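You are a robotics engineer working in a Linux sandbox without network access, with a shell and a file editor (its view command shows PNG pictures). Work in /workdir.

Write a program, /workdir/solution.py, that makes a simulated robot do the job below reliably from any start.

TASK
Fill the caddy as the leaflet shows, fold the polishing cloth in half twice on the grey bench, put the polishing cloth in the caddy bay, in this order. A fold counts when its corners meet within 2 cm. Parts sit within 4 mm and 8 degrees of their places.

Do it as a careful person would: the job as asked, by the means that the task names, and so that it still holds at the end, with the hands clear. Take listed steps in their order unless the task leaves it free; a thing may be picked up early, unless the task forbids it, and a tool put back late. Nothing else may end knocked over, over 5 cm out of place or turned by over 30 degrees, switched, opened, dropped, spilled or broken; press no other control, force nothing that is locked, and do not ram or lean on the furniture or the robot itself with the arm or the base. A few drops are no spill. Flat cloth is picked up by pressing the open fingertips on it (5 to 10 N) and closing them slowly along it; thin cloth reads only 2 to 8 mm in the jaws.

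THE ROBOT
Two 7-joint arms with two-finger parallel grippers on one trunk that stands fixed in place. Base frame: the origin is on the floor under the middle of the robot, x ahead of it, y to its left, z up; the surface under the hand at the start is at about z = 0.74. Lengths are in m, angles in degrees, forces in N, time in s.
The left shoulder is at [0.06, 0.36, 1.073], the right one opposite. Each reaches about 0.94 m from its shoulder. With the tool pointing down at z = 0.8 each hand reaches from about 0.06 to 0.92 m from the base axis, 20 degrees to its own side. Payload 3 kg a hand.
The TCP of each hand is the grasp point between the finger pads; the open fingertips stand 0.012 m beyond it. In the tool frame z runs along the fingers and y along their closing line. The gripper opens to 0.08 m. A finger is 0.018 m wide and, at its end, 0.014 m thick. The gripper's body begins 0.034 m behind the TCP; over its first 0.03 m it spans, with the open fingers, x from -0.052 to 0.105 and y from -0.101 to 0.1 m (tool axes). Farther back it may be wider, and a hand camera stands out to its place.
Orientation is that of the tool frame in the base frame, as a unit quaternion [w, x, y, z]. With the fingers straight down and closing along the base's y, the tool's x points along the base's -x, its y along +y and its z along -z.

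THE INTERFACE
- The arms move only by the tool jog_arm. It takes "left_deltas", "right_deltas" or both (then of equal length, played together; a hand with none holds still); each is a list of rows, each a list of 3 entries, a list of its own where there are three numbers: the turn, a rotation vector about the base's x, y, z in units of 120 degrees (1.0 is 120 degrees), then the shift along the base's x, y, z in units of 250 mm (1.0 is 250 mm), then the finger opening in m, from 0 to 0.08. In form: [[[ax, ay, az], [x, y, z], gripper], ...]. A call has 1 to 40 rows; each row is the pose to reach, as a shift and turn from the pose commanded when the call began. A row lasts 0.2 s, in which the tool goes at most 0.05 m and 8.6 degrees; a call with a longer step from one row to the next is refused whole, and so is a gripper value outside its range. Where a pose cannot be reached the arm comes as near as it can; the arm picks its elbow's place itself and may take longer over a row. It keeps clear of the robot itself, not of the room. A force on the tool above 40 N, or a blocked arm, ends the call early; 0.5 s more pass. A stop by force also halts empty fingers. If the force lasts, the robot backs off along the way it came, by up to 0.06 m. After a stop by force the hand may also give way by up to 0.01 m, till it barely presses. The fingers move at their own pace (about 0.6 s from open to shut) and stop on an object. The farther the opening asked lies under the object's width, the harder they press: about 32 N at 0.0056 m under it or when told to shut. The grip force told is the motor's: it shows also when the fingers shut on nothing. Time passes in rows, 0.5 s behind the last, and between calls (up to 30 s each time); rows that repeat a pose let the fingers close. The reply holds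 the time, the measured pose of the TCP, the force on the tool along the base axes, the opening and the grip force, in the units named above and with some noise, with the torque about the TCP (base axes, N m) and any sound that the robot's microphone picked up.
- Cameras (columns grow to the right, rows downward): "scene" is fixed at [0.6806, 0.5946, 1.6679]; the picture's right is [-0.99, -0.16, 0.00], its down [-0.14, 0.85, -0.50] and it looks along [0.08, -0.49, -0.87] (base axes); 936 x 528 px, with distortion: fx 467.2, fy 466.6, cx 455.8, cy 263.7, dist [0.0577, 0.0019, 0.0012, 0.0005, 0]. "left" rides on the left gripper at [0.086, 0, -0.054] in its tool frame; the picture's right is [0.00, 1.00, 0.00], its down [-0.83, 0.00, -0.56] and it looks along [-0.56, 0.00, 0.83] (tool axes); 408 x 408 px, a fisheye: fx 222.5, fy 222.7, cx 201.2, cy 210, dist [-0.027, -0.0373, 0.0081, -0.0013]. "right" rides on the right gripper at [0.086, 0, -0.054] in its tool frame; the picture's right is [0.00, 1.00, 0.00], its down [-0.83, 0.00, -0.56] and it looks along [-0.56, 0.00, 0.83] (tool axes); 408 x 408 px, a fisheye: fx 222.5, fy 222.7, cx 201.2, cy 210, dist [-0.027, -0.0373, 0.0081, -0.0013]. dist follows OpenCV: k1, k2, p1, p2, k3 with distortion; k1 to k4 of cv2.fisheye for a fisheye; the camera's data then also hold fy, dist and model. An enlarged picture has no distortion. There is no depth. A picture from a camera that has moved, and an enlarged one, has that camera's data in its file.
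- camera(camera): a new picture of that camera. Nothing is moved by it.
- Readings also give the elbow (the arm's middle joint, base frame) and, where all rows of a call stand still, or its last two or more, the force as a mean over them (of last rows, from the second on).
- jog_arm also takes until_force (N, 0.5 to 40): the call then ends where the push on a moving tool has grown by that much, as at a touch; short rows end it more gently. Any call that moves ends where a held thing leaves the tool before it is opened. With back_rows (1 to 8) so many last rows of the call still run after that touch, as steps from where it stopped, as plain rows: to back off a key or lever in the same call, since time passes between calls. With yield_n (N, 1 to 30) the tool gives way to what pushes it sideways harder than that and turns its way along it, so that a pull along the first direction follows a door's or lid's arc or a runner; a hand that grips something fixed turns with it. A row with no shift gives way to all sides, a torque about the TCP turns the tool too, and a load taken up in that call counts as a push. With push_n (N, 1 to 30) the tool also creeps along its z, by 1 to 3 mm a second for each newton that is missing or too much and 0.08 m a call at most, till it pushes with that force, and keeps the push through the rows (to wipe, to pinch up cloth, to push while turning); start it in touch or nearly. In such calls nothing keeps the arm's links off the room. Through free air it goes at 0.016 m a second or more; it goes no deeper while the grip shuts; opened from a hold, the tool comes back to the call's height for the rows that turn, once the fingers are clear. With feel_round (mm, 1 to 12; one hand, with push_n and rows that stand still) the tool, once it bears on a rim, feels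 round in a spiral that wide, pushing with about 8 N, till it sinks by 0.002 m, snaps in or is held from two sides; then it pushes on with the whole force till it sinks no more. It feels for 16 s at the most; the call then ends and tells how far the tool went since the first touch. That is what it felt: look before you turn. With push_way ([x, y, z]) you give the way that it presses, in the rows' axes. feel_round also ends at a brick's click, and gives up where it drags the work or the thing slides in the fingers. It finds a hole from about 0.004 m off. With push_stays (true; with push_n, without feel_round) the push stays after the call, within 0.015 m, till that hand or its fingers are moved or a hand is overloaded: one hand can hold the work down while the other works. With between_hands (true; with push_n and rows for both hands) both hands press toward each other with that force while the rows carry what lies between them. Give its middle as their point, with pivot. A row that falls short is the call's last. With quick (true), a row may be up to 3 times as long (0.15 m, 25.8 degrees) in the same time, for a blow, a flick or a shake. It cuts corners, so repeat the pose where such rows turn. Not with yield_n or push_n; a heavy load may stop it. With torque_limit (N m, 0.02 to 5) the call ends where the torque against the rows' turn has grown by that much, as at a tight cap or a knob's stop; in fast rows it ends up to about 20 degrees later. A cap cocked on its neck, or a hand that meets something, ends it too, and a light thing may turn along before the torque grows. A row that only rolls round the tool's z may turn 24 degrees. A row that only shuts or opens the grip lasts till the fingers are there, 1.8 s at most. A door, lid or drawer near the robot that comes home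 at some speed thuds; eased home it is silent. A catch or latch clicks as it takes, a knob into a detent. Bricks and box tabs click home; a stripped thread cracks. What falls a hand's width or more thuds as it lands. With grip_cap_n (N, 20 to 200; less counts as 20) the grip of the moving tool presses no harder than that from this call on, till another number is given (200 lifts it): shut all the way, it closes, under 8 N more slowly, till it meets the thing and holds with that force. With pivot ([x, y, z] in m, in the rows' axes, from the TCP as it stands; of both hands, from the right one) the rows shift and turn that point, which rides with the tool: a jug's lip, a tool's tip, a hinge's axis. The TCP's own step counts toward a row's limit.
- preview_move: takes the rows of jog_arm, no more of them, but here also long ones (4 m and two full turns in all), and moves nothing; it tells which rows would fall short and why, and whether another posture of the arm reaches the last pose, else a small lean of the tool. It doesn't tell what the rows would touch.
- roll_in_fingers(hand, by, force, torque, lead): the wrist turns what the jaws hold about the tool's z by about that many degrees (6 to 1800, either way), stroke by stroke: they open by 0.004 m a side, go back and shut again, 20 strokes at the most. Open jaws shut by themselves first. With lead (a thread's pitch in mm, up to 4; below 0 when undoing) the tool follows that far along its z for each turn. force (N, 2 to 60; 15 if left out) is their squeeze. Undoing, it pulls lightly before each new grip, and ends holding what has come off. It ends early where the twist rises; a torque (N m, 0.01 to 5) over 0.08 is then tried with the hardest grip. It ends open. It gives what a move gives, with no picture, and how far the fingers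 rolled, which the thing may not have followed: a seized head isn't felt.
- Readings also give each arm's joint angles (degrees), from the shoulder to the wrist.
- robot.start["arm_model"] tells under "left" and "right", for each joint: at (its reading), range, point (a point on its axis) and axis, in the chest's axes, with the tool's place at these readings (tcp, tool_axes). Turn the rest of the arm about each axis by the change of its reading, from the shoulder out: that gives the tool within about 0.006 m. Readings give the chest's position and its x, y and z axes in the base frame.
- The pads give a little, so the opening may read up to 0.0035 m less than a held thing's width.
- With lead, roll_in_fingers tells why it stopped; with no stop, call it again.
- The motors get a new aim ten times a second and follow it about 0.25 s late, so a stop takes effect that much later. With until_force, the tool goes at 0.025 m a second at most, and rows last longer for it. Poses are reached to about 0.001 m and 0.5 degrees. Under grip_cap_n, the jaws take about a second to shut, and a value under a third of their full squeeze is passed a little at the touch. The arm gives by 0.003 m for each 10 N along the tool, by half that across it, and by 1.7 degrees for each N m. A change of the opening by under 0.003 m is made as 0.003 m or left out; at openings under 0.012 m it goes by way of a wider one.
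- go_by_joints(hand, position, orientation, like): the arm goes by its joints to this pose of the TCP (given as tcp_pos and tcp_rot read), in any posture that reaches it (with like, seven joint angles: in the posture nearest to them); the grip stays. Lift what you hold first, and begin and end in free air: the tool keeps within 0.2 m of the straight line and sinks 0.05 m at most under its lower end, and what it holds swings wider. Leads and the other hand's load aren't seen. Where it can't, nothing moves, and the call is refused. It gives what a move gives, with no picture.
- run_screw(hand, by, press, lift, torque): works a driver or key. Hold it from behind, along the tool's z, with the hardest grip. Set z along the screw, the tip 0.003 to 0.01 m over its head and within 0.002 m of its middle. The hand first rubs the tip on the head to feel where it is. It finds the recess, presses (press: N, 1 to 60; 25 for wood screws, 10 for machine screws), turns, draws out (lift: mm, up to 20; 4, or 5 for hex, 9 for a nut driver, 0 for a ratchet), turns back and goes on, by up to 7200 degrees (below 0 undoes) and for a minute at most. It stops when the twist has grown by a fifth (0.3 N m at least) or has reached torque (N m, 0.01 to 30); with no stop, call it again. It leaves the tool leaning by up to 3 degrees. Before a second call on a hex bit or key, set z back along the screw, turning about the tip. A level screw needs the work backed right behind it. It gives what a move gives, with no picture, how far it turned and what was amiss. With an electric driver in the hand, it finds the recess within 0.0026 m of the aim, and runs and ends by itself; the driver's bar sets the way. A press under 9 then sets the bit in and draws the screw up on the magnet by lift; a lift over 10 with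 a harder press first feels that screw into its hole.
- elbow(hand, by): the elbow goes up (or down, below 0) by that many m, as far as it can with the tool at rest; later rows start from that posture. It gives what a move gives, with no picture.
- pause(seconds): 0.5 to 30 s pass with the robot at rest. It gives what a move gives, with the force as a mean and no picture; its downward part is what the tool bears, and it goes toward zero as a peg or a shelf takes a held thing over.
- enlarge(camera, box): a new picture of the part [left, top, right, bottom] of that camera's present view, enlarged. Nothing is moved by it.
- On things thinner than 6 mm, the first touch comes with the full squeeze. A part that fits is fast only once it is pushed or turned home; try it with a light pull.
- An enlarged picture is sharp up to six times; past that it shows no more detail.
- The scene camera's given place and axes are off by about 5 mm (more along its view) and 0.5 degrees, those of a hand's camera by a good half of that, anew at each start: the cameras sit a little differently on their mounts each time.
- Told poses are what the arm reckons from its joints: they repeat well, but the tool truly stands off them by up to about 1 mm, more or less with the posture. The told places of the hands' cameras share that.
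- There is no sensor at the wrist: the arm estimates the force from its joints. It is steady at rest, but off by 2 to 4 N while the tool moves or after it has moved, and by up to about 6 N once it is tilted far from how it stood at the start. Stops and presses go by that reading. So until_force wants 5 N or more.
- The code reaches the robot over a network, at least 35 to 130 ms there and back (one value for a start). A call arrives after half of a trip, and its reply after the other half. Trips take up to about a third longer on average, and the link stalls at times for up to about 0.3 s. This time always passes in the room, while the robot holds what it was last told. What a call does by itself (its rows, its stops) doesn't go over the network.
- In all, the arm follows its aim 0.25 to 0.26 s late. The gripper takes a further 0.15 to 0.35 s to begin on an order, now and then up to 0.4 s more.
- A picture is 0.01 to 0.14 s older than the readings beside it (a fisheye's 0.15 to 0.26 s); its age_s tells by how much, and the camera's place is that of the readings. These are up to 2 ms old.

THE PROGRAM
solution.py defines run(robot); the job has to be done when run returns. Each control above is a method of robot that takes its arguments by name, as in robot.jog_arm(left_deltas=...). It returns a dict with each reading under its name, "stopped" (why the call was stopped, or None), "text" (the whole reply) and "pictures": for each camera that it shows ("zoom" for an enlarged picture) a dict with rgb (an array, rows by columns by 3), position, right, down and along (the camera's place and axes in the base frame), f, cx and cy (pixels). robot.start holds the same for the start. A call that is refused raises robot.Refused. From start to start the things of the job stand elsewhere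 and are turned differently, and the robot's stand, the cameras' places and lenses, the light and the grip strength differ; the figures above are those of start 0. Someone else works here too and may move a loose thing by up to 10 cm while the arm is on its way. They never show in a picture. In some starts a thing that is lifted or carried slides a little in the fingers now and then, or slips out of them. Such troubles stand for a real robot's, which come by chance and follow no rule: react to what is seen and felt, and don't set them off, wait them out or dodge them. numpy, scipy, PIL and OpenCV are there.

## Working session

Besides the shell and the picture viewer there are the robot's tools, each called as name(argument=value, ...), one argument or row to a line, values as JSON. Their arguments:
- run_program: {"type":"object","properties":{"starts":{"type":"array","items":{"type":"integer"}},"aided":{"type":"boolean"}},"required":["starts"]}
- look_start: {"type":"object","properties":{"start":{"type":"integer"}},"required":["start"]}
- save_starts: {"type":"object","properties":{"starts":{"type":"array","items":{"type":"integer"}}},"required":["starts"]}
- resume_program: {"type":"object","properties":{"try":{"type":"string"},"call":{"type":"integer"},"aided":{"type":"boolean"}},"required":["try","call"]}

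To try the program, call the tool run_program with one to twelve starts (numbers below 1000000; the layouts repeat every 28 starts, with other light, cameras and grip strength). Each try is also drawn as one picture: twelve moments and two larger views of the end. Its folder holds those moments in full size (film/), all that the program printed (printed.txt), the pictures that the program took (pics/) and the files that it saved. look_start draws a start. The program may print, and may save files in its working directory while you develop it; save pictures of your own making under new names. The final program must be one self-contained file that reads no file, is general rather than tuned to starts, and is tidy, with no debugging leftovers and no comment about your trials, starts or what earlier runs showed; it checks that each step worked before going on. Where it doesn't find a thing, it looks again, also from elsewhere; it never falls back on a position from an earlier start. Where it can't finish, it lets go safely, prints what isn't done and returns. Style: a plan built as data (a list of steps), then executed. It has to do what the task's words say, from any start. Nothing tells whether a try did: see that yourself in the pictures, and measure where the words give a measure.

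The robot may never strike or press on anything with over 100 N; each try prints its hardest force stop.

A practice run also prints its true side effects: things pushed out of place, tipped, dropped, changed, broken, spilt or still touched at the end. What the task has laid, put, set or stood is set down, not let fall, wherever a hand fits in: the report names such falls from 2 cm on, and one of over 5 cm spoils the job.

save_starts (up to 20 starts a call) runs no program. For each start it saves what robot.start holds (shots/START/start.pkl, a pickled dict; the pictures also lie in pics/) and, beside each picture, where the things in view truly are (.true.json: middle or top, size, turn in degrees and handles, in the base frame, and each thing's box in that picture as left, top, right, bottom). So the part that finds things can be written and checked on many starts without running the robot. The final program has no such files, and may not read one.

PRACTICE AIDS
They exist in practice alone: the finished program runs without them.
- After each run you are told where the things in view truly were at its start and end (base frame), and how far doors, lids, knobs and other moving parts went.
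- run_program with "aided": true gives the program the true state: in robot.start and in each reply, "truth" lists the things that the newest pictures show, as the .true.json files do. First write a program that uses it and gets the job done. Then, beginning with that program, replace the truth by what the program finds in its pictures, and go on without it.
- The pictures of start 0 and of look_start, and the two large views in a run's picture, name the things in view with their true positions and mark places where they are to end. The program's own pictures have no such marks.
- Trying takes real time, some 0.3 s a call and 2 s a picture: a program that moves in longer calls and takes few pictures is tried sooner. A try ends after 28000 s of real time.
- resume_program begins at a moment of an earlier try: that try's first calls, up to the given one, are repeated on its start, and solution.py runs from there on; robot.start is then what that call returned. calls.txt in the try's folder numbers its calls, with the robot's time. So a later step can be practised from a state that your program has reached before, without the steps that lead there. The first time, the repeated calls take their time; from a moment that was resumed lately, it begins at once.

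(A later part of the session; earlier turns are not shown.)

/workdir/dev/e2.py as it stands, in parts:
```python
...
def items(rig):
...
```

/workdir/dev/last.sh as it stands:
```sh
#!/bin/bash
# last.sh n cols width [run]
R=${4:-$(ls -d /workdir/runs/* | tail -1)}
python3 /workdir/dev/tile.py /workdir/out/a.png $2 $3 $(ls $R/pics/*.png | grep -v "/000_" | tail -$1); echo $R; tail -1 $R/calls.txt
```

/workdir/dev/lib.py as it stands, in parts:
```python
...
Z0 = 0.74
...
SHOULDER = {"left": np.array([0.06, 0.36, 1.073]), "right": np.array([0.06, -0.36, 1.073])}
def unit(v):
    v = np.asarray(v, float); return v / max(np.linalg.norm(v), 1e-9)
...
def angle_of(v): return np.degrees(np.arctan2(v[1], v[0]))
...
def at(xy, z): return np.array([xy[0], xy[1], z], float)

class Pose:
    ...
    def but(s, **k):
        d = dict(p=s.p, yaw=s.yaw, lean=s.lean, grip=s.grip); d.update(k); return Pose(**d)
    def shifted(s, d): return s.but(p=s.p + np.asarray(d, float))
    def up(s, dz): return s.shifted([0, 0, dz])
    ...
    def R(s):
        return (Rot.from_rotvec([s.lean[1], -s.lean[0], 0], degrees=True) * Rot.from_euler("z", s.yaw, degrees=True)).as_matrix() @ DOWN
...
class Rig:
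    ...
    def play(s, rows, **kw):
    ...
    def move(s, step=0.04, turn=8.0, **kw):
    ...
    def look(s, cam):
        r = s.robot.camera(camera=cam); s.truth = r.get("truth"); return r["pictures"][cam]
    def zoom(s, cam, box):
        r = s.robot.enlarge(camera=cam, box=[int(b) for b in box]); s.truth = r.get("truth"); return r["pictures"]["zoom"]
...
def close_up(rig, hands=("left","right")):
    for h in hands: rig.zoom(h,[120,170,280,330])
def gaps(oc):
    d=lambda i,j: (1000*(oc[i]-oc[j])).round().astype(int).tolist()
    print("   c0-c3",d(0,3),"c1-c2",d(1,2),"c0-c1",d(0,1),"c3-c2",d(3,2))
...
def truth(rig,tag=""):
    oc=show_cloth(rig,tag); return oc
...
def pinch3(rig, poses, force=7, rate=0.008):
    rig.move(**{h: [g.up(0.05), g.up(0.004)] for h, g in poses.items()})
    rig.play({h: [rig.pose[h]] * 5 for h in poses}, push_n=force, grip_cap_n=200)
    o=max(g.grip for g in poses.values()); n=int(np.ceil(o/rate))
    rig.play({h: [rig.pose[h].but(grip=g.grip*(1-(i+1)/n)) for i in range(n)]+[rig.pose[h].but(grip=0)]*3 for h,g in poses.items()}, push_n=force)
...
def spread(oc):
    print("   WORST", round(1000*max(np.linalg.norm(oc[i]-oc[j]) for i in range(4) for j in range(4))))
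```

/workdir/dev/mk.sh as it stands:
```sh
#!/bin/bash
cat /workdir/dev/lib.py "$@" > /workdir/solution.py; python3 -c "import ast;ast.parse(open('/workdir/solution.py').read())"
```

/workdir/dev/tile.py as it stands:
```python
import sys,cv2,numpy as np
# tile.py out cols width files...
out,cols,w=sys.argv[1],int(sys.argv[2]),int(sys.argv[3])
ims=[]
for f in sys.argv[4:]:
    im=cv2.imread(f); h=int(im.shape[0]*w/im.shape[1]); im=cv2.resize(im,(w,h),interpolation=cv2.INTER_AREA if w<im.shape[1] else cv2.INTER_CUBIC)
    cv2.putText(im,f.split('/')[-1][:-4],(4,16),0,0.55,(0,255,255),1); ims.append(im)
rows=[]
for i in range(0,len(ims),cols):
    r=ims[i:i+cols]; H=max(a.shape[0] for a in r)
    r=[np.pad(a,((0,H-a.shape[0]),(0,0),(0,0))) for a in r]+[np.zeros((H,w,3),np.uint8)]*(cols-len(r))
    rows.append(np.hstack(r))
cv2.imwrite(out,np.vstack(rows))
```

resume_program(
  try="runs/023_start17",
  call=153,
  aided=true,
)

```text
start 17: the program ran to its end; ended at 298 s after 18 calls; force stops 0; side effects: none; picture: runs/024_start17/film.png
truly, at the start (base frame, m): care caddy middle [0.539, 0.36, 0.752], turned -89.0 degrees; pocket spray middle [0.538, -0.225, 0.789], turned -90.0 degrees; swab tube middle [0.63, -0.202, 0.776], turned -96.0 degrees; dusting brush middle [0.442, -0.206, 0.781], turned -87.0 degrees; polishing cloth middle [0.541, 0.036, 0.755], its own corners [[0.573, 0.102, 0.746], [0.51, 0.059, 0.741], [0.499, -0.083, 0.741], [0.645, 0.063, 0.741]], 25% lying open; grey bench top [0.738, 0.125, 0.74], turned -90.0 degrees; caddy bay top [0.511, 0.359, 0.744], turned -89.0 degrees
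truly, at the end (base frame, m): care caddy middle [0.537, 0.359, 0.752], turned -89.0 degrees; pocket spray middle [0.633, 0.427, 0.793], turned 57.0 degrees; swab tube middle [0.635, 0.356, 0.78], turned 35.0 degrees; dusting brush middle [0.636, 0.293, 0.785], turned 50.0 degrees; polishing cloth middle [0.464, -0.045, 0.746], its own corners [[0.416, -0.041, 0.741], [0.401, 0.032, 0.746], [0.39, 0.025, 0.743], [0.389, 0.02, 0.742]], 25% lying open; grey bench top [0.738, 0.125, 0.74], turned -90.0 degrees; caddy bay top [0.509, 0.359, 0.744], turned -89.0 degrees
 CLOTH [[397, 96, 744], [395, -198, 743], [397, -196, 741], [399, 99, 741]] top 0.751 open 0.52 sides [294.   3. 295.   5.] diag [292. 297.]
  t=272.9 real 7.2 rows 15  l [0.4657, -0.0496, 0.7585] F[1.9, -1.0, -0.6] w0.05 g0.0  
  t=274.4 real 6.2 rows 5 {'push_n': 7, 'grip_cap_n': 200} l [0.4659, -0.05, 0.7541] F[-1.6, -1.0, 5.6] w0.05 g0.2  
  t=278.6 real 21.9 rows 10 {'push_n': 7} l [0.4664, -0.0508, 0.755] F[2.1, -1.2, 6.6] w0.006 g12.3  
 CLOTH [[397, 72, 744], [400, -186, 743], [401, -185, 741], [399, 80, 741]] top 0.776 open 0.43 sides [258.   2. 265.   9.] diag [257. 266.]
   c0-c3 [-2, -8, 3] c1-c2 [-1, -1, 2] c0-c1 [-3, 258, 1] c3-c2 [-2, 265, 0]
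  t=281.1 real 12.4 rows 8  l [0.4643, -0.0496, 0.9024] F[-0.6, -0.5, -1.3] w0.0035 g6.5  
 CLOTH [[427, -9, 768], [411, -55, 751], [414, -54, 746], [420, -43, 748]] top 0.906 open 0.08 sides [52.  6. 13. 40.] diag [52. 15.]
   c0-c3 [7, 34, 20] c1-c2 [-3, -1, 5] c0-c1 [16, 46, 17] c3-c2 [6, 11, 2]
  t=285.1 real 20.5 rows 16  l [0.3064, -0.0489, 0.7816] F[1.5, 0.1, -0.6] w0.0035 g6.7  
 CLOTH [[340, -46, 659], [299, 14, 633], [301, 11, 627], [313, 6, 629]] top 0.784 open 0.08 sides [77.  7. 13. 66.] diag [76. 17.]
   c0-c3 [27, -52, 30] c1-c2 [-2, 3, 6] c0-c1 [41, -60, 26] c3-c2 [12, -5, 2]
  t=288.8 real 22.7 rows 15  l [0.5267, -0.049, 0.7684] F[1.6, 0.9, -0.6] w0.0035 g7.2  
 CLOTH [[416, -41, 741], [400, 33, 746], [390, 25, 743], [389, 20, 742]] top 0.772 open 0.24 sides [76. 13.  5. 67.] diag [71. 17.]
   c0-c3 [27, -61, -1] c1-c2 [10, 8, 3] c0-c1 [16, -74, -5] c3-c2 [-1, -5, -1]
  t=290.0 real 6.1 rows 1  l [0.5273, -0.0484, 0.7681] F[1.9, 0.2, -0.7] w0.0135 g0.1  
  t=291.2 real 5.5 rows 3  l [0.5518, -0.0481, 0.7764] F[3.6, -1.7, 1.2] w0.0135 g0.0  
  t=294.7 real 5.0 rows 14  l [0.4374, -0.0486, 0.8665] F[1.9, 0.6, 0.3] w0.08 g0.0  
 CLOTH [[416, -41, 741], [401, 32, 746], [390, 25, 743], [389, 20, 742]] top 0.772 open 0.25 sides [75. 13.  5. 67.] diag [71. 17.]
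   c0-c3 [27, -61, -1] c1-c2 [11, 7, 3] c0-c1 [15, -73, -5] c3-c2 [-1, -5, -1]
   WORST 75
  t=297.7 real 3.4 rows 12  l [0.3484, 0.3011, 0.9957] F[2.7, -2.5, 0.0] w0.08 g0.0 | r [0.4201, -0.4199, 0.9502] F[0.8, 1.2, -0.8] w0.08 g0.1
```

```bash
cd /workdir; dev/last.sh 8 4 400; cut -c1-130 runs/024*/printed.txt | head -14
```

```text
/workdir/runs/024_start17
171 297.8 s enlarge
 CLOTH [[397, 96, 744], [395, -198, 743], [397, -196, 741], [399, 99, 741]] top 0.751 open 0.52 sides [294.   3. 295.   5.] diag [
  t=272.9 real 7.2 rows 15  l [0.4657, -0.0496, 0.7585] F[1.9, -1.0, -0.6] w0.05 g0.0  
  t=274.4 real 6.2 rows 5 {'push_n': 7, 'grip_cap_n': 200} l [0.4659, -0.05, 0.7541] F[-1.6, -1.0, 5.6] w0.05 g0.2  
  t=278.6 real 21.9 rows 10 {'push_n': 7} l [0.4664, -0.0508, 0.755] F[2.1, -1.2, 6.6] w0.006 g12.3  
 CLOTH [[397, 72, 744], [400, -186, 743], [401, -185, 741], [399, 80, 741]] top 0.776 open 0.43 sides [258.   2. 265.   9.] diag [
   c0-c3 [-2, -8, 3] c1-c2 [-1, -1, 2] c0-c1 [-3, 258, 1] c3-c2 [-2, 265, 0]
  t=281.1 real 12.4 rows 8  l [0.4643, -0.0496, 0.9024] F[-0.6, -0.5, -1.3] w0.0035 g6.5  
 CLOTH [[427, -9, 768], [411, -55, 751], [414, -54, 746], [420, -43, 748]] top 0.906 open 0.08 sides [52.  6. 13. 40.] diag [52. 1
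   c0-c3 [7, 34, 20] c1-c2 [-3, -1, 5] c0-c1 [16, 46, 17] c3-c2 [6, 11, 2]
  t=285.1 real 20.5 rows 16  l [0.3064, -0.0489, 0.7816] F[1.5, 0.1, -0.6] w0.0035 g6.7  
 CLOTH [[340, -46, 659], [299, 14, 633], [301, 11, 627], [313, 6, 629]] top 0.784 open 0.08 sides [77.  7. 13. 66.] diag [76. 17.]
   c0-c3 [27, -52, 30] c1-c2 [-2, 3, 6] c0-c1 [41, -60, 26] c3-c2 [12, -5, 2]
  t=288.8 real 22.7 rows 15  l [0.5267, -0.049, 0.7684] F[1.6, 0.9, -0.6] w0.0035 g7.2  
 CLOTH [[416, -41, 741], [400, 33, 746], [390, 25, 743], [389, 20, 742]] top 0.772 open 0.24 sides [76. 13.  5. 67.] diag [71. 17.
```

View /workdir/out/a.png

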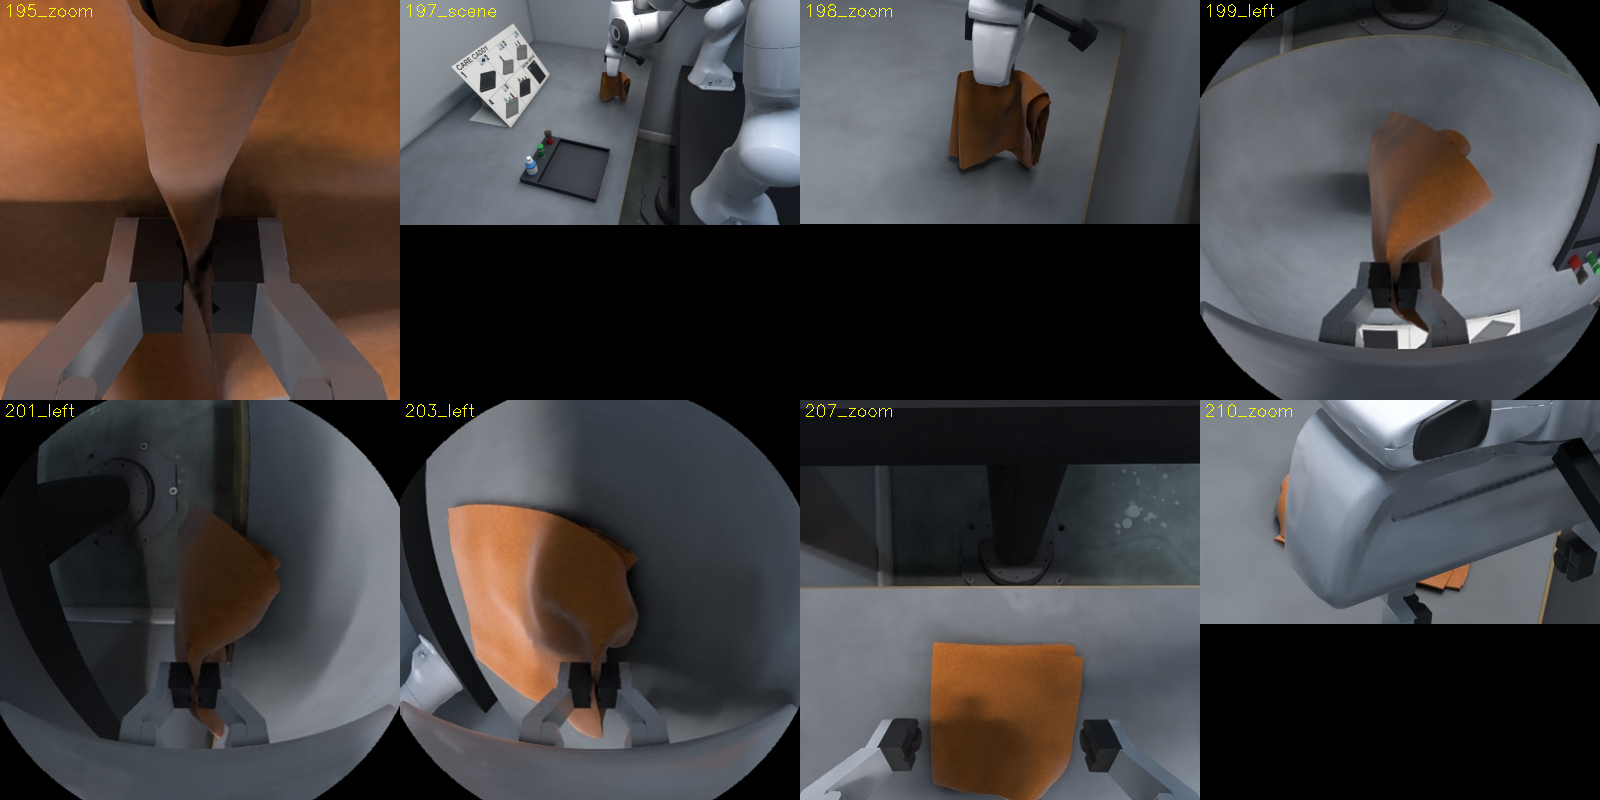

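```bash
cd /workdir; cat >> dev/lib.py <<'EOF'
def preview(rig,**paths):
    args={}
    for h,r in paths.items():
        b=rig.pose[h]; args[h+"_deltas"]=[[(Rot.from_matrix(q.R @ b.R.T).as_rotvec(degrees=True) / 120).tolist(), ((q.p - b.p) / 0.25).tolist(), float(q.grip)] for q in r]
    try: return rig.robot.preview_move(**args)["text"]
    except Exception as e: return repr(e)
def duo(x,y,z,w,splay,lean=0,grip=0.0):
    return dict(left=Pose([x,y+w/2,z],-90,(lean,-splay),grip),right=Pose([x,y-w/2,z],90,(lean,splay),grip))
EOF
cat > dev/e20.py <<'EOF'

def run(robot):
    rig = Rig(robot); rig.truth = robot.start["truth"]; front=0.338; y=-0.05
    oc=truth(rig)
    m=oc[:,:2].mean(0); e=unit(oc[0,:2]+oc[3,:2]-oc[1,:2]-oc[2,:2]); f=np.array([e[1],-e[0]]); fa=angle_of(f)
    L=Pose(at(m+f*0.07,Z0+0.018),fa,grip=0.08)
    rig.move(left=[L.up(0.05),L]); rig.play({"left":[L]*4},push_n=5)
    z=rig.pose["left"].p[2]
    rig.move(left=Pose([front+0.18,y,z],-90,grip=0.08),turn=6,push_n=5); gaps(truth(rig))
    rig.move(left=[rig.pose["left"].up(0.05),Pose([front+0.16,y,0.93],0,(-30,0))]); rig.zoom("left",[50,50,360,360]); gaps(truth(rig))
    rig.move(**duo(front+0.18,y,0.85,0.22,0,grip=0.05))
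    for w in (0.105,0.115):
        for sp in (0,5,10,15,20):
            D=duo(front+0.18,y,0.76,w,sp,grip=0.05); print(w,sp,preview(rig,left=[D["left"]],right=[D["right"]]).replace("\n"," ")[:300])
EOF
dev/mk.sh dev/e20.py
```

```text
(no output)
```

resume_program(
  try="runs/023_start17",
  call=153,
  aided=true,
)

```text
start 17: the program ran to its end; ended at 286 s after 16 calls; force stops 0; side effects: none; picture: runs/025_start17/film.png
truly, at the start (base frame, m): care caddy middle [0.539, 0.36, 0.752], turned -89.0 degrees; pocket spray middle [0.538, -0.225, 0.789], turned -90.0 degrees; swab tube middle [0.63, -0.202, 0.776], turned -96.0 degrees; dusting brush middle [0.442, -0.206, 0.781], turned -87.0 degrees; polishing cloth middle [0.541, 0.036, 0.755], its own corners [[0.573, 0.102, 0.746], [0.51, 0.059, 0.741], [0.499, -0.083, 0.741], [0.645, 0.063, 0.741]], 25% lying open; grey bench top [0.738, 0.125, 0.74], turned -90.0 degrees; caddy bay top [0.511, 0.359, 0.744], turned -89.0 degrees
truly, at the end (base frame, m): care caddy middle [0.537, 0.359, 0.752], turned -89.0 degrees; pocket spray middle [0.633, 0.427, 0.793], turned 57.0 degrees; swab tube middle [0.635, 0.356, 0.78], turned 35.0 degrees; dusting brush middle [0.636, 0.293, 0.785], turned 50.0 degrees; polishing cloth middle [0.518, -0.046, 0.742], its own corners [[0.662, 0.024, 0.744], [0.368, 0.02, 0.743], [0.369, 0.018, 0.741], [0.665, 0.023, 0.741]], 52% lying open; grey bench top [0.738, 0.125, 0.74], turned -90.0 degrees; caddy bay top [0.509, 0.359, 0.744], turned -89.0 degrees; care caddy leaflet middle [0.939, 0.046, 0.873], turned -87.0 degrees
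 CLOTH [[397, 96, 744], [395, -198, 743], [397, -196, 741], [399, 99, 741]] top 0.751 open 0.52 sides [294.   3. 295.   5.] diag [292. 297.]
  t=272.3 real 6.5 rows 15  l [0.4665, -0.0504, 0.7576] F[2.9, -1.4, -1.7] w0.08 g0.0  
  t=273.6 real 6.2 rows 4 {'push_n': 5} l [0.4673, -0.0504, 0.754] F[0.8, 0.2, 6.2] w0.08 g0.0  
  t=277.2 real 21.2 rows 15 {'push_n': 5} l [0.5174, -0.0497, 0.7541] F[1.4, -0.3, 3.7] w0.08 g0.2  
 CLOTH [[662, 24, 744], [368, 20, 743], [369, 18, 741], [665, 23, 741]] top 0.752 open 0.52 sides [294.   3. 296.   4.] diag [293. 297.]
   c0-c3 [-3, 1, 3] c1-c2 [-1, 2, 2] c0-c1 [294, 4, 1] c3-c2 [296, 5, 0]
  t=281.2 real 6.3 rows 17  l [0.4982, -0.0494, 0.9279] F[1.1, -0.6, -0.6] w0.08 g0.0  
 CLOTH [[662, 24, 744], [368, 20, 743], [369, 18, 741], [665, 23, 741]] top 0.752 open 0.52 sides [294.   3. 296.   4.] diag [293. 297.]
   c0-c3 [-3, 1, 3] c1-c2 [-1, 2, 2] c0-c1 [294, 4, 1] c3-c2 [296, 5, 0]
  t=284.8 real 3.7 rows 15  l [0.5179, 0.06, 0.8479] F[1.7, 0.3, 0.6] w0.05 g0.0 | r [0.5181, -0.1599, 0.849] F[1.5, -0.4, -0.7] w0.05 g0.1  
0.105 0 every row is in reach
0.105 5 every row is in reach
0.105 10 every row is in reach
0.105 15 every row is in reach
0.105 20 every row is in reach
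0.115 0 every row is in reach
0.115 5 every row is in reach
0.115 10 every row is in reach
0.115 15 every row is in reach
0.115 20 every row is in reach
```

```bash
cd /workdir; dev/last.sh 1 1 600
```

```text
/workdir/runs/025_start17
169 285.6 s preview_move
```

View /workdir/out/a.png

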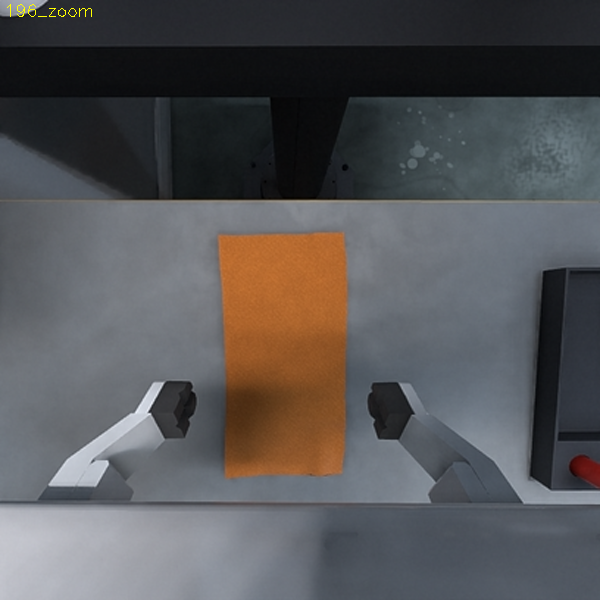

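```bash
cd /workdir; cat > dev/e21.py <<'EOF'

def run(robot):
    rig = Rig(robot); rig.truth = robot.start["truth"]; front=0.338
    oc=truth(rig); x=oc[:,0].mean(); y=oc[:,1].mean()-0.072; w=0.108; sp=10
    P=duo(x,y,Z0+0.016,w,sp,grip=0.05)
    rig.move(**{h:p.up(0.05) for h,p in P.items()},step=0.015); rig.look("scene")
    pinch3(rig,P); close_up(rig); gaps(truth(rig))
    rig.move(**duo(x,y,0.80,w,sp),step=0.015); close_up(rig); gaps(truth(rig))
    def go(pts,**k):
        P=[duo(p[0],y,p[1],w,sp,p[2] if len(p)>2 else 0) for p in pts]; rig.move(left=[p["left"] for p in P],right=[p["right"] for p in P],**k)
    go([(x,0.90)],step=0.02); close_up(rig); gaps(truth(rig))
    go([(front-0.03,0.90),(front-0.03,0.785)],step=0.03); gaps(truth(rig))
    go([(front,0.77),(front+0.07,0.767),(front+0.16,0.767),(front+0.19,0.775,-25)],step=0.02); close_up(rig); gaps(truth(rig))
    rig.move(**{h:rig.pose[h].but(grip=0.014) for h in SHOULDER})
    rig.move(**{h:rig.pose[h].shifted([0.025,0,0.008]) for h in SHOULDER},step=0.01)
    rig.move(right=[rig.pose["right"].up(0.06),Pose([0.42,-0.42,0.95],45)],left=[rig.pose["left"].up(0.06),Pose([front+0.1,y+0.1,0.9],-45)])
    rig.move(left=Pose([front+0.1,y,0.87],0,(-30,0))); rig.zoom("left",[70,50,330,310]); oc=truth(rig); gaps(oc); spread(oc)
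EOF
dev/mk.sh dev/e21.py
```

```text
(no output)
```

resume_program(
  try="runs/025_start17",
  call=159,
  aided=true,
)

```text
start 17: the program ran to its end; ended at 317 s after 22 calls; force stops 0; side effects: none; picture: runs/026_start17/film.png
truly, at the start (base frame, m): care caddy middle [0.539, 0.36, 0.752], turned -89.0 degrees; pocket spray middle [0.538, -0.225, 0.789], turned -90.0 degrees; swab tube middle [0.63, -0.202, 0.776], turned -96.0 degrees; dusting brush middle [0.442, -0.206, 0.781], turned -87.0 degrees; polishing cloth middle [0.541, 0.036, 0.755], its own corners [[0.573, 0.102, 0.746], [0.51, 0.059, 0.741], [0.499, -0.083, 0.741], [0.645, 0.063, 0.741]], 25% lying open; grey bench top [0.738, 0.125, 0.74], turned -90.0 degrees; caddy bay top [0.511, 0.359, 0.744], turned -89.0 degrees
truly, at the end (base frame, m): care caddy middle [0.537, 0.359, 0.752], turned -89.0 degrees; pocket spray middle [0.633, 0.427, 0.793], turned 57.0 degrees; swab tube middle [0.635, 0.356, 0.78], turned 35.0 degrees; dusting brush middle [0.636, 0.293, 0.785], turned 50.0 degrees; polishing cloth middle [0.454, -0.06, 0.746], its own corners [[0.395, 0.022, 0.741], [0.392, 0.018, 0.743], [0.349, -0.057, 0.744], [0.351, -0.059, 0.742]], 31% lying open; grey bench top [0.738, 0.125, 0.74], turned -90.0 degrees; caddy bay top [0.509, 0.359, 0.744], turned -89.0 degrees
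558] F[2.2, 1.8, 6.9] w0.0053 g2.6 | r [0.5165, -0.1023, 0.7556] F[0.1, 0.7, 6.8] w0.008 g3.1  
 CLOTH [[642, 27, 744], [389, 21, 744], [389, 20, 741], [648, 24, 741]] top 0.762 open 0.45 sides [253.   3. 259.   7.] diag [253. 259.]
   c0-c3 [-6, 3, 3] c1-c2 [0, 1, 3] c0-c1 [253, 6, 0] c3-c2 [259, 4, 0]
  t=299.8 real 6.6 rows 3  l [0.5153, 0.0041, 0.7973] F[3.2, -1.6, 0.4] w0.0025 g23.1 | r [0.5157, -0.1054, 0.796] F[0.0, 0.7, -2.2] w0.0037 g22.6  
 CLOTH [[634, 21, 745], [395, 21, 744], [392, 19, 741], [642, 17, 741]] top 0.799 open 0.42 sides [239.   5. 250.  10.] diag [242. 247.]
   c0-c3 [-8, 4, 4] c1-c2 [3, 2, 3] c0-c1 [239, 0, 1] c3-c2 [250, -2, 0]
  t=301.5 real 7.8 rows 5  l [0.5156, 0.0041, 0.8972] F[-0.4, -3.1, 1.2] w0.0025 g22.8 | r [0.5155, -0.1057, 0.896] F[-0.1, 2.0, -2.5] w0.0037 g23.0  
 CLOTH [[523, 20, 751], [499, 22, 754], [483, -10, 741], [547, -6, 741]] top 0.899 open 0.09 sides [24. 38. 64. 37.] diag [51. 57.]
   c0-c3 [-24, 26, 10] c1-c2 [16, 32, 13] c0-c1 [24, -2, -3] c3-c2 [64, 4, 0]
  t=305.5 real 24.5 rows 11  l [0.3073, 0.0042, 0.7825] F[0.8, -0.9, -0.3] w0.0025 g22.9 | r [0.3072, -0.1059, 0.7813] F[-0.2, 0.5, -2.2] w0.0037 g23.4  
 CLOTH [[314, 20, 636], [293, 23, 640], [316, -54, 590], [329, -50, 596]] top 0.784 open 0.09 sides [22. 95. 15. 82.] diag [87. 93.]
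   c0-c3 [-15, 70, 40] c1-c2 [-23, 77, 50] c0-c1 [21, -3, -4] c3-c2 [13, 4, 6]
  t=309.2 real 26.2 rows 15  l [0.527, 0.0046, 0.7727] F[2.3, -1.3, -0.8] w0.0025 g23.4 | r [0.5272, -0.1054, 0.7712] F[0.5, 0.2, -1.8] w0.0037 g23.2  
 CLOTH [[394, 22, 741], [391, 18, 743], [348, -57, 744], [351, -59, 742]] top 0.774 open 0.28 sides [ 5. 86.  4. 92.] diag [91. 87.]
   c0-c3 [43, 81, -1] c1-c2 [43, 75, -1] c0-c1 [3, 4, -2] c3-c2 [3, -2, -2]
  t=310.6 real 5.4 rows 1  l [0.5269, 0.0045, 0.7726] F[2.3, -0.1, -0.8] w0.0145 g0.1 | r [0.5274, -0.1058, 0.7711] F[1.7, -0.2, -1.3] w0.0138 g0.2  
  t=311.8 real 4.9 rows 3  l [0.5516, 0.0045, 0.7806] F[1.1, 0.7, 0.8] w0.0145 g0.1 | r [0.5522, -0.1062, 0.7795] F[1.8, 0.9, 0.0] w0.0138 g0.1  
  t=314.6 real 3.3 rows 11  l [0.4378, 0.0516, 0.8967] F[2.9, -1.6, 1.3] w0.08 g0.0 | r [0.4196, -0.4208, 0.9457] F[0.6, 2.0, -2.1] w0.08 g0.1  
  t=317.2 real 3.0 rows 10  l [0.4369, -0.0492, 0.8675] F[1.4, 0.5, 0.0] w0.08 g0.0  
 CLOTH [[395, 22, 741], [392, 18, 743], [349, -57, 744], [351, -59, 742]] top 0.761 open 0.31 sides [ 5. 86.  3. 92.] diag [91. 87.]
   c0-c3 [44, 81, -1] c1-c2 [43, 75, -1] c0-c1 [3, 4, -2] c3-c2 [2, -2, -2]
   WORST 92
```

```bash
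cd /workdir; dev/last.sh 10 4 400; cut -c1-190 runs/026*/printed.txt | head -14
```

```text
/workdir/runs/026_start17
181 317.3 s enlarge
 CLOTH [[662, 24, 744], [368, 20, 743], [369, 18, 741], [665, 23, 741]] top 0.752 open 0.52 sides [294.   3. 296.   4.] diag [293. 297.]
  t=286.6 real 2.5 rows 5  l [0.5167, 0.0036, 0.8057] F[2.0, 0.8, 1.5] w0.05 g0.0 | r [0.5157, -0.1041, 0.8065] F[0.3, 0.5, -0.9] w0.05 g0.1  
  t=287.8 real 2.6 rows 3  l [0.5165, 0.0034, 0.7593] F[1.6, -1.0, 1.4] w0.05 g0.0 | r [0.516, -0.1049, 0.7605] F[1.4, -0.3, -2.7] w0.05 g0.1  
  t=289.4 real 6.8 rows 5 {'push_n': 7, 'grip_cap_n': 200} l [0.5169, 0.0019, 0.7558] F[1.6, 0.0, 7.3] w0.05 g0.1 | r [0.5164, -0.1027, 0.7556] F[-1.1, -0.2, 6.3] w0.05 g0.3  
  t=298.0 real 32.0 rows 10 {'push_n': 7} l [0.5168, 0.0014, 0.7558] F[2.2, 1.8, 6.9] w0.0053 g2.6 | r [0.5165, -0.1023, 0.7556] F[0.1, 0.7, 6.8] w0.008 g3.1  
 CLOTH [[642, 27, 744], [389, 21, 744], [389, 20, 741], [648, 24, 741]] top 0.762 open 0.45 sides [253.   3. 259.   7.] diag [253. 259.]
   c0-c3 [-6, 3, 3] c1-c2 [0, 1, 3] c0-c1 [253, 6, 0] c3-c2 [259, 4, 0]
  t=299.8 real 6.6 rows 3  l [0.5153, 0.0041, 0.7973] F[3.2, -1.6, 0.4] w0.0025 g23.1 | r [0.5157, -0.1054, 0.796] F[0.0, 0.7, -2.2] w0.0037 g22.6  
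 CLOTH [[634, 21, 745], [395, 21, 744], [392, 19, 741], [642, 17, 741]] top 0.799 open 0.42 sides [239.   5. 250.  10.] diag [242. 247.]
   c0-c3 [-8, 4, 4] c1-c2 [3, 2, 3] c0-c1 [239, 0, 1] c3-c2 [250, -2, 0]
  t=301.5 real 7.8 rows 5  l [0.5156, 0.0041, 0.8972] F[-0.4, -3.1, 1.2] w0.0025 g22.8 | r [0.5155, -0.1057, 0.896] F[-0.1, 2.0, -2.5] w0.0037 g23.0  
 CLOTH [[523, 20, 751], [499, 22, 754], [483, -10, 741], [547, -6, 741]] top 0.899 open 0.09 sides [24. 38. 64. 37.] diag [51. 57.]
   c0-c3 [-24, 26, 10] c1-c2 [16, 32, 13] c0-c1 [24, -2, -3] c3-c2 [64, 4, 0]
  t=305.5 real 24.5 rows 11  l [0.3073, 0.0042, 0.7825] F[0.8, -0.9, -0.3] w0.0025 g22.9 | r [0.3072, -0.1059, 0.7813] F[-0.2, 0.5, -2.2] w0.0037 g23.4  
```

View /workdir/out/a.png

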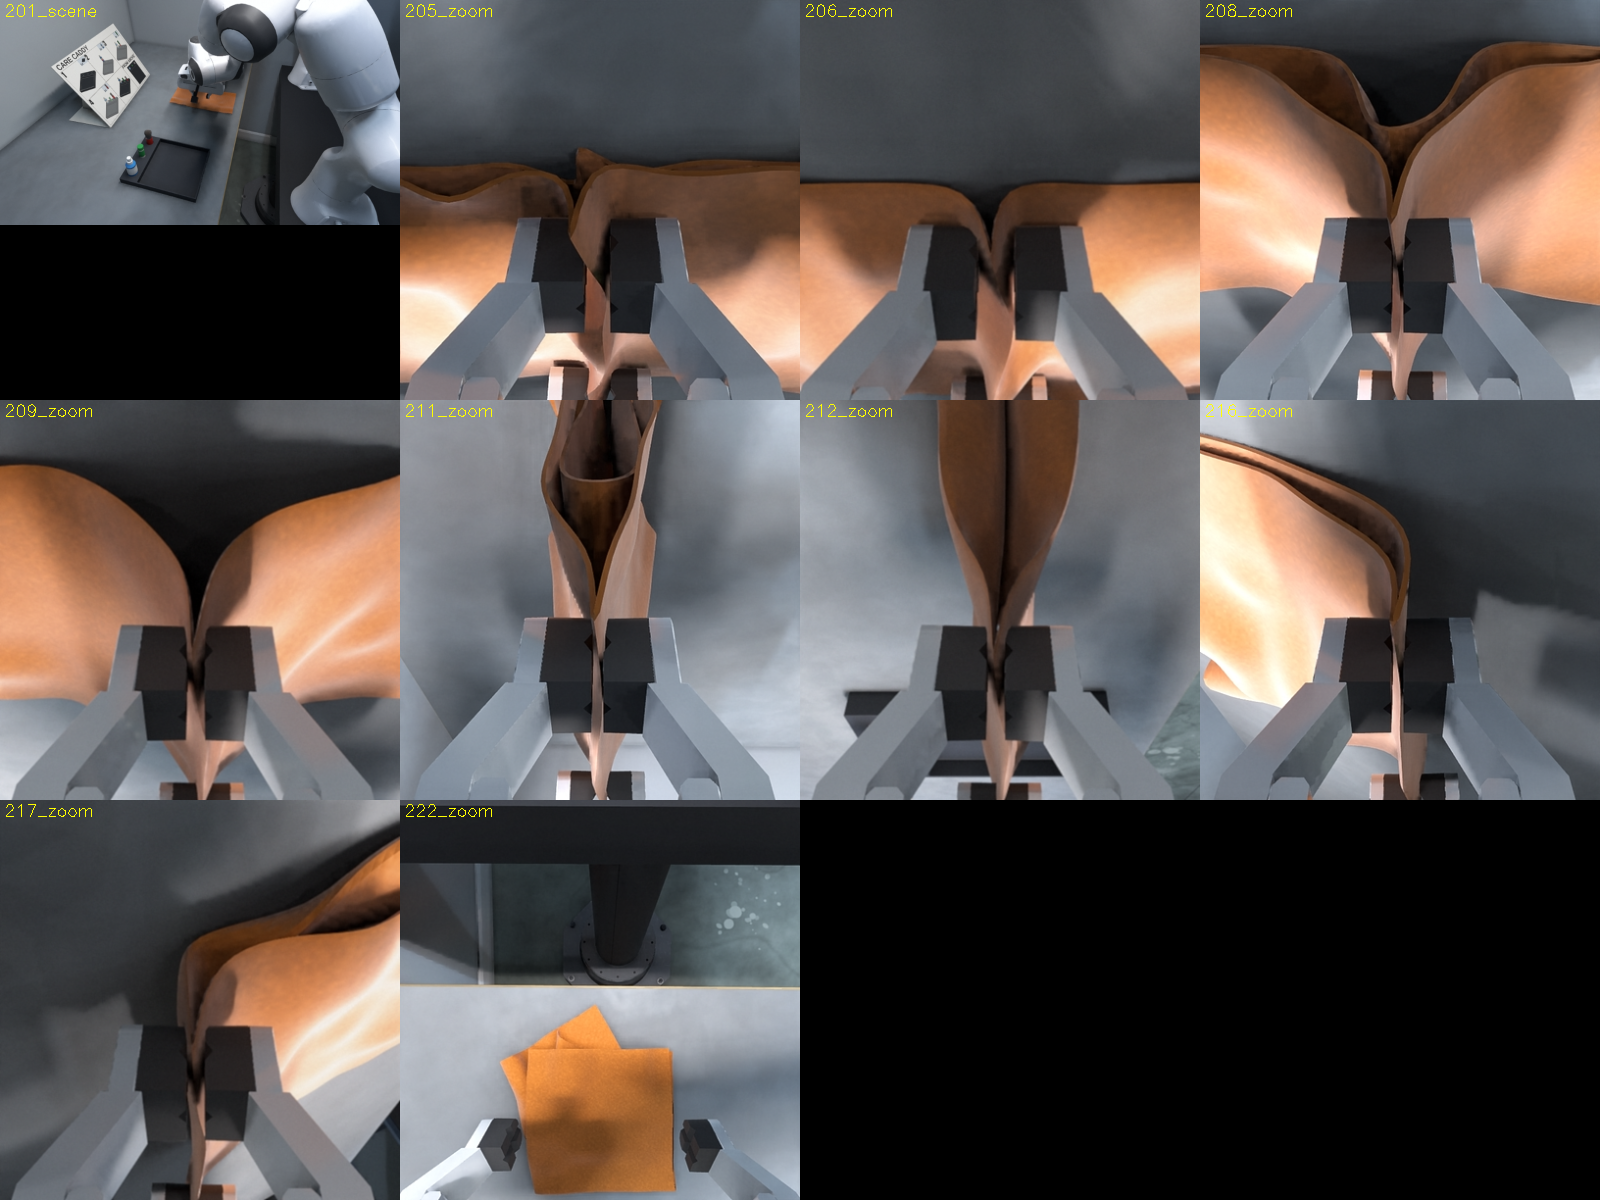

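```bash
cd /workdir; sed -n 159,168p runs/026_start17/calls.txt; cat > dev/e22.py <<'EOF'

def run(robot):
    rig = Rig(robot); rig.truth = robot.start["truth"]; front=0.338
    for h in SHOULDER: rig.pose[h].grip=0.0
    x=0.516; y=-0.0505; w=0.108; sp=10
    for k in range(2):
        rig.play({h:[rig.pose[h]]*2 for h in SHOULDER}); print(rig.last["text"][-300:] if k==0 else "")
    close_up(rig)
    rig.move(**duo(x,y,0.80,w,sp),step=0.015); close_up(rig); gaps(truth(rig))
    def go(pts,**k):
        P=[duo(p[0],y,p[1],w,sp,p[2] if len(p)>2 else 0) for p in pts]; rig.move(left=[p["left"] for p in P],right=[p["right"] for p in P],**k)
    go([(x,0.90)],step=0.02); close_up(rig); gaps(truth(rig))
EOF
dev/mk.sh dev/e22.py
```

```text
159 284.8 s jog_arm
160 286.6 s jog_arm
161 286.6 s camera
162 287.8 s jog_arm
163 289.4 s jog_arm
164 298.0 s jog_arm
165 298.0 s enlarge
166 298.1 s enlarge
167 299.8 s jog_arm
168 299.9 s enlarge
```

resume_program(
  try="runs/026_start17",
  call=164,
  aided=true,
)

```text
start 17: the program ran to its end; ended at 304 s after 10 calls; force stops 0; side effects: cc cloth is still touched; picture: runs/027_start17/film.png
truly, at the start (base frame, m): care caddy middle [0.539, 0.36, 0.752], turned -89.0 degrees; pocket spray middle [0.538, -0.225, 0.789], turned -90.0 degrees; swab tube middle [0.63, -0.202, 0.776], turned -96.0 degrees; dusting brush middle [0.442, -0.206, 0.781], turned -87.0 degrees; polishing cloth middle [0.541, 0.036, 0.755], its own corners [[0.573, 0.102, 0.746], [0.51, 0.059, 0.741], [0.499, -0.083, 0.741], [0.645, 0.063, 0.741]], 25% lying open; grey bench top [0.738, 0.125, 0.74], turned -90.0 degrees; caddy bay top [0.511, 0.359, 0.744], turned -89.0 degrees
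truly, at the end (base frame, m): care caddy middle [0.537, 0.359, 0.752], turned -89.0 degrees; pocket spray middle [0.633, 0.427, 0.793], turned 57.0 degrees; swab tube middle [0.635, 0.356, 0.78], turned 35.0 degrees; dusting brush middle [0.636, 0.293, 0.785], turned 50.0 degrees; polishing cloth middle [0.515, -0.051, 0.814], its own corners [[0.519, 0.021, 0.752], [0.501, 0.023, 0.755], [0.482, -0.012, 0.741], [0.546, -0.006, 0.741]], 9% lying open; grey bench top [0.738, 0.125, 0.74], turned -90.0 degrees; caddy bay top [0.509, 0.359, 0.744], turned -89.0 degrees; care caddy leaflet middle [0.939, 0.046, 0.873], turned -87.0 degrees
  t=298.9 real 3.7 rows 2  l [0.5168, 0.0014, 0.756] F[2.2, 1.7, 6.9] w0.0053 g2.5 | r [0.5163, -0.1026, 0.7558] F[0.0, 0.8, 6.9] w0.008 g3.7  
 -32.0, 14.0, -42.8]
right_elbow: [0.3112, -0.3518, 1.2811]
left joints allow a turn about the tool's z of: [200.0, -210.0]
right joints allow a turn about the tool's z of: [220.0, -190.0]
chest position: [-0.0002, 0.0001, 1.073]
chest axes: [[1.0, 0.0, 0.0002], [0.0, 1.0, 0.0], [-0.0002, 0.0, 1.0]]
  t=299.9 real 3.7 rows 2  l [0.5168, 0.0014, 0.756] F[2.1, 1.7, 6.9] w0.0053 g2.9 | r [0.5163, -0.1026, 0.7558] F[0.1, 0.7, 6.9] w0.008 g3.2  

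  t=301.7 real 9.8 rows 3  l [0.5156, 0.0044, 0.7975] F[0.4, -2.4, 0.1] w0.0025 g22.8 | r [0.5153, -0.1048, 0.7961] F[0.6, 2.6, -1.0] w0.004 g21.4  
 CLOTH [[635, 20, 744], [395, 20, 744], [392, 19, 741], [642, 17, 741]] top 0.799 open 0.42 sides [240.   4. 250.   8.] diag [243. 247.]
   c0-c3 [-7, 3, 3] c1-c2 [3, 1, 3] c0-c1 [240, 0, 0] c3-c2 [250, -2, 0]
  t=303.5 real 8.7 rows 5  l [0.5158, 0.0047, 0.8973] F[1.7, -2.1, 0.2] w0.0025 g22.6 | r [0.5145, -0.1052, 0.8957] F[0.3, 2.0, -2.7] w0.004 g21.4  
 CLOTH [[521, 21, 752], [503, 23, 755], [482, -12, 741], [546, -6, 741]] top 0.899 open 0.09 sides [18. 43. 64. 38.] diag [52. 54.]
   c0-c3 [-25, 27, 11] c1-c2 [21, 35, 14] c0-c1 [18, -2, -3] c3-c2 [64, 6, 0]
```

```bash
cd /workdir; dev/last.sh 6 3 400
```

```text
/workdir/runs/027_start17
174 303.6 s enlarge
```

View /workdir/out/a.png

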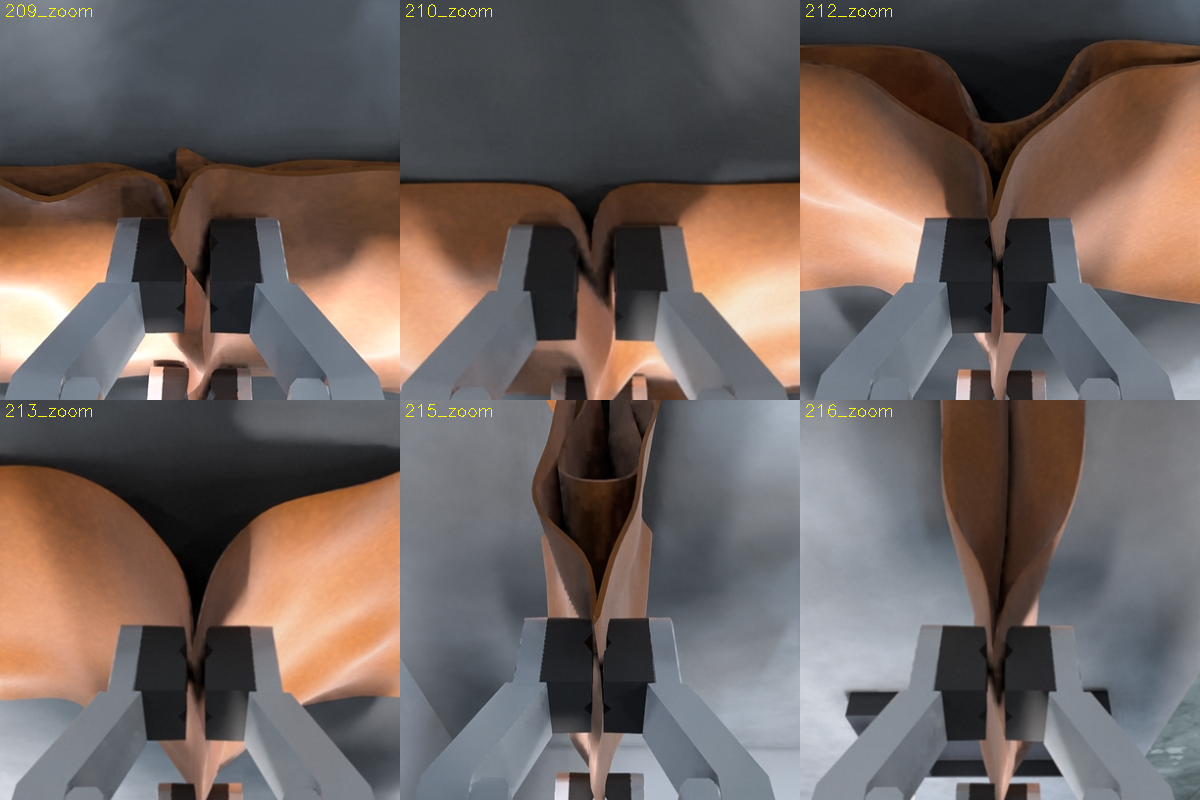

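```bash
cd /workdir; cat > dev/e23.py <<'EOF'

def run(robot):
    rig = Rig(robot); rig.truth = robot.start["truth"]; front=0.338
    for o in (0.044,0.036,0.026,0.016,0.008):
        rig.play({h:[rig.pose[h].but(grip=o)]*2 for h in SHOULDER},push_n=7); close_up(rig)
    for dz in (0.003,0.003):
        rig.play({h:[rig.pose[h].up(dz).but(grip=0)]*2 for h in SHOULDER}); close_up(rig)
    rig.move(**{h:rig.pose[h].up(0.03) for h in SHOULDER},step=0.015); close_up(rig)
EOF
dev/mk.sh dev/e23.py
```

```text
(no output)
```

resume_program(
  try="runs/026_start17",
  call=163,
  aided=true,
)

```text
start 17: the program ran to its end; ended at 300 s after 24 calls; force stops 0; side effects: cc cloth is still touched; picture: runs/028_start17/film.png
truly, at the start (base frame, m): care caddy middle [0.539, 0.36, 0.752], turned -89.0 degrees; pocket spray middle [0.538, -0.225, 0.789], turned -90.0 degrees; swab tube middle [0.63, -0.202, 0.776], turned -96.0 degrees; dusting brush middle [0.442, -0.206, 0.781], turned -87.0 degrees; polishing cloth middle [0.541, 0.036, 0.755], its own corners [[0.573, 0.102, 0.746], [0.51, 0.059, 0.741], [0.499, -0.083, 0.741], [0.645, 0.063, 0.741]], 25% lying open; grey bench top [0.738, 0.125, 0.74], turned -90.0 degrees; caddy bay top [0.511, 0.359, 0.744], turned -89.0 degrees
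truly, at the end (base frame, m): care caddy middle [0.537, 0.359, 0.752], turned -89.0 degrees; pocket spray middle [0.633, 0.427, 0.793], turned 57.0 degrees; swab tube middle [0.635, 0.356, 0.78], turned 35.0 degrees; dusting brush middle [0.636, 0.293, 0.785], turned 50.0 degrees; polishing cloth middle [0.517, -0.045, 0.751], its own corners [[0.639, 0.023, 0.744], [0.394, 0.023, 0.744], [0.392, 0.022, 0.741], [0.643, 0.021, 0.741]], 43% lying open; grey bench top [0.738, 0.125, 0.74], turned -90.0 degrees; caddy bay top [0.509, 0.359, 0.744], turned -89.0 degrees; care caddy leaflet middle [0.939, 0.046, 0.873], turned -87.0 degrees
  t=290.8 real 4.2 rows 2 {'push_n': 7} l [0.5165, 0.002, 0.7559] F[1.2, -1.1, 7.9] w0.0423 g0.5 | r [0.5161, -0.1028, 0.7558] F[-1.9, -0.8, 9.5] w0.0425 g0.4  
  t=292.1 real 4.5 rows 2 {'push_n': 7} l [0.5167, 0.0017, 0.756] F[3.0, -0.1, 6.3] w0.0345 g0.4 | r [0.5159, -0.1027, 0.7558] F[-1.3, 0.5, 7.4] w0.0345 g0.5  
  t=293.6 real 6.1 rows 2 {'push_n': 7} l [0.5164, 0.0017, 0.756] F[1.2, 0.8, 7.0] w0.025 g0.6 | r [0.5162, -0.1031, 0.7558] F[0.7, 0.2, 7.2] w0.0245 g0.2  
  t=295.2 real 5.0 rows 2 {'push_n': 7} l [0.5167, 0.0015, 0.7559] F[-0.7, 1.8, 8.7] w0.0155 g1.5 | r [0.5159, -0.1028, 0.7557] F[-1.2, -1.4, 9.0] w0.0152 g1.5  
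  t=296.6 real 6.2 rows 2 {'push_n': 7} l [0.5172, 0.0014, 0.7564] F[0.2, -0.7, 1.7] w0.0075 g0.4 | r [0.5162, -0.1025, 0.7561] F[-1.2, -0.3, -0.7] w0.009 g0.0 stopped in row 1 (right hand): the held thing left the tool; the commanded pose is now the measured one 
  t=297.8 real 7.0 rows 2  l [0.517, 0.0016, 0.7589] F[3.0, -1.3, 0.4] w0.0025 g18.3 | r [0.5164, -0.1028, 0.7583] F[0.9, 0.4, -1.2] w0.0045 g6.5  
  t=298.9 real 7.7 rows 2  l [0.5166, 0.0014, 0.7621] F[3.6, 0.4, -1.0] w0.0025 g17.7 | r [0.5163, -0.1027, 0.7618] F[0.2, -0.4, -1.5] w0.0045 g6.4  
  t=300.1 real 7.4 rows 2  l [0.5166, 0.0021, 0.7914] F[2.0, -1.3, -0.4] w0.0025 g17.3 | r [0.5163, -0.1025, 0.791] F[1.5, 1.2, -2.8] w0.0045 g6.3
```

```bash
cd /workdir; dev/last.sh 16 4 400
```

```text
/workdir/runs/028_start17
187 300.2 s enlarge
```

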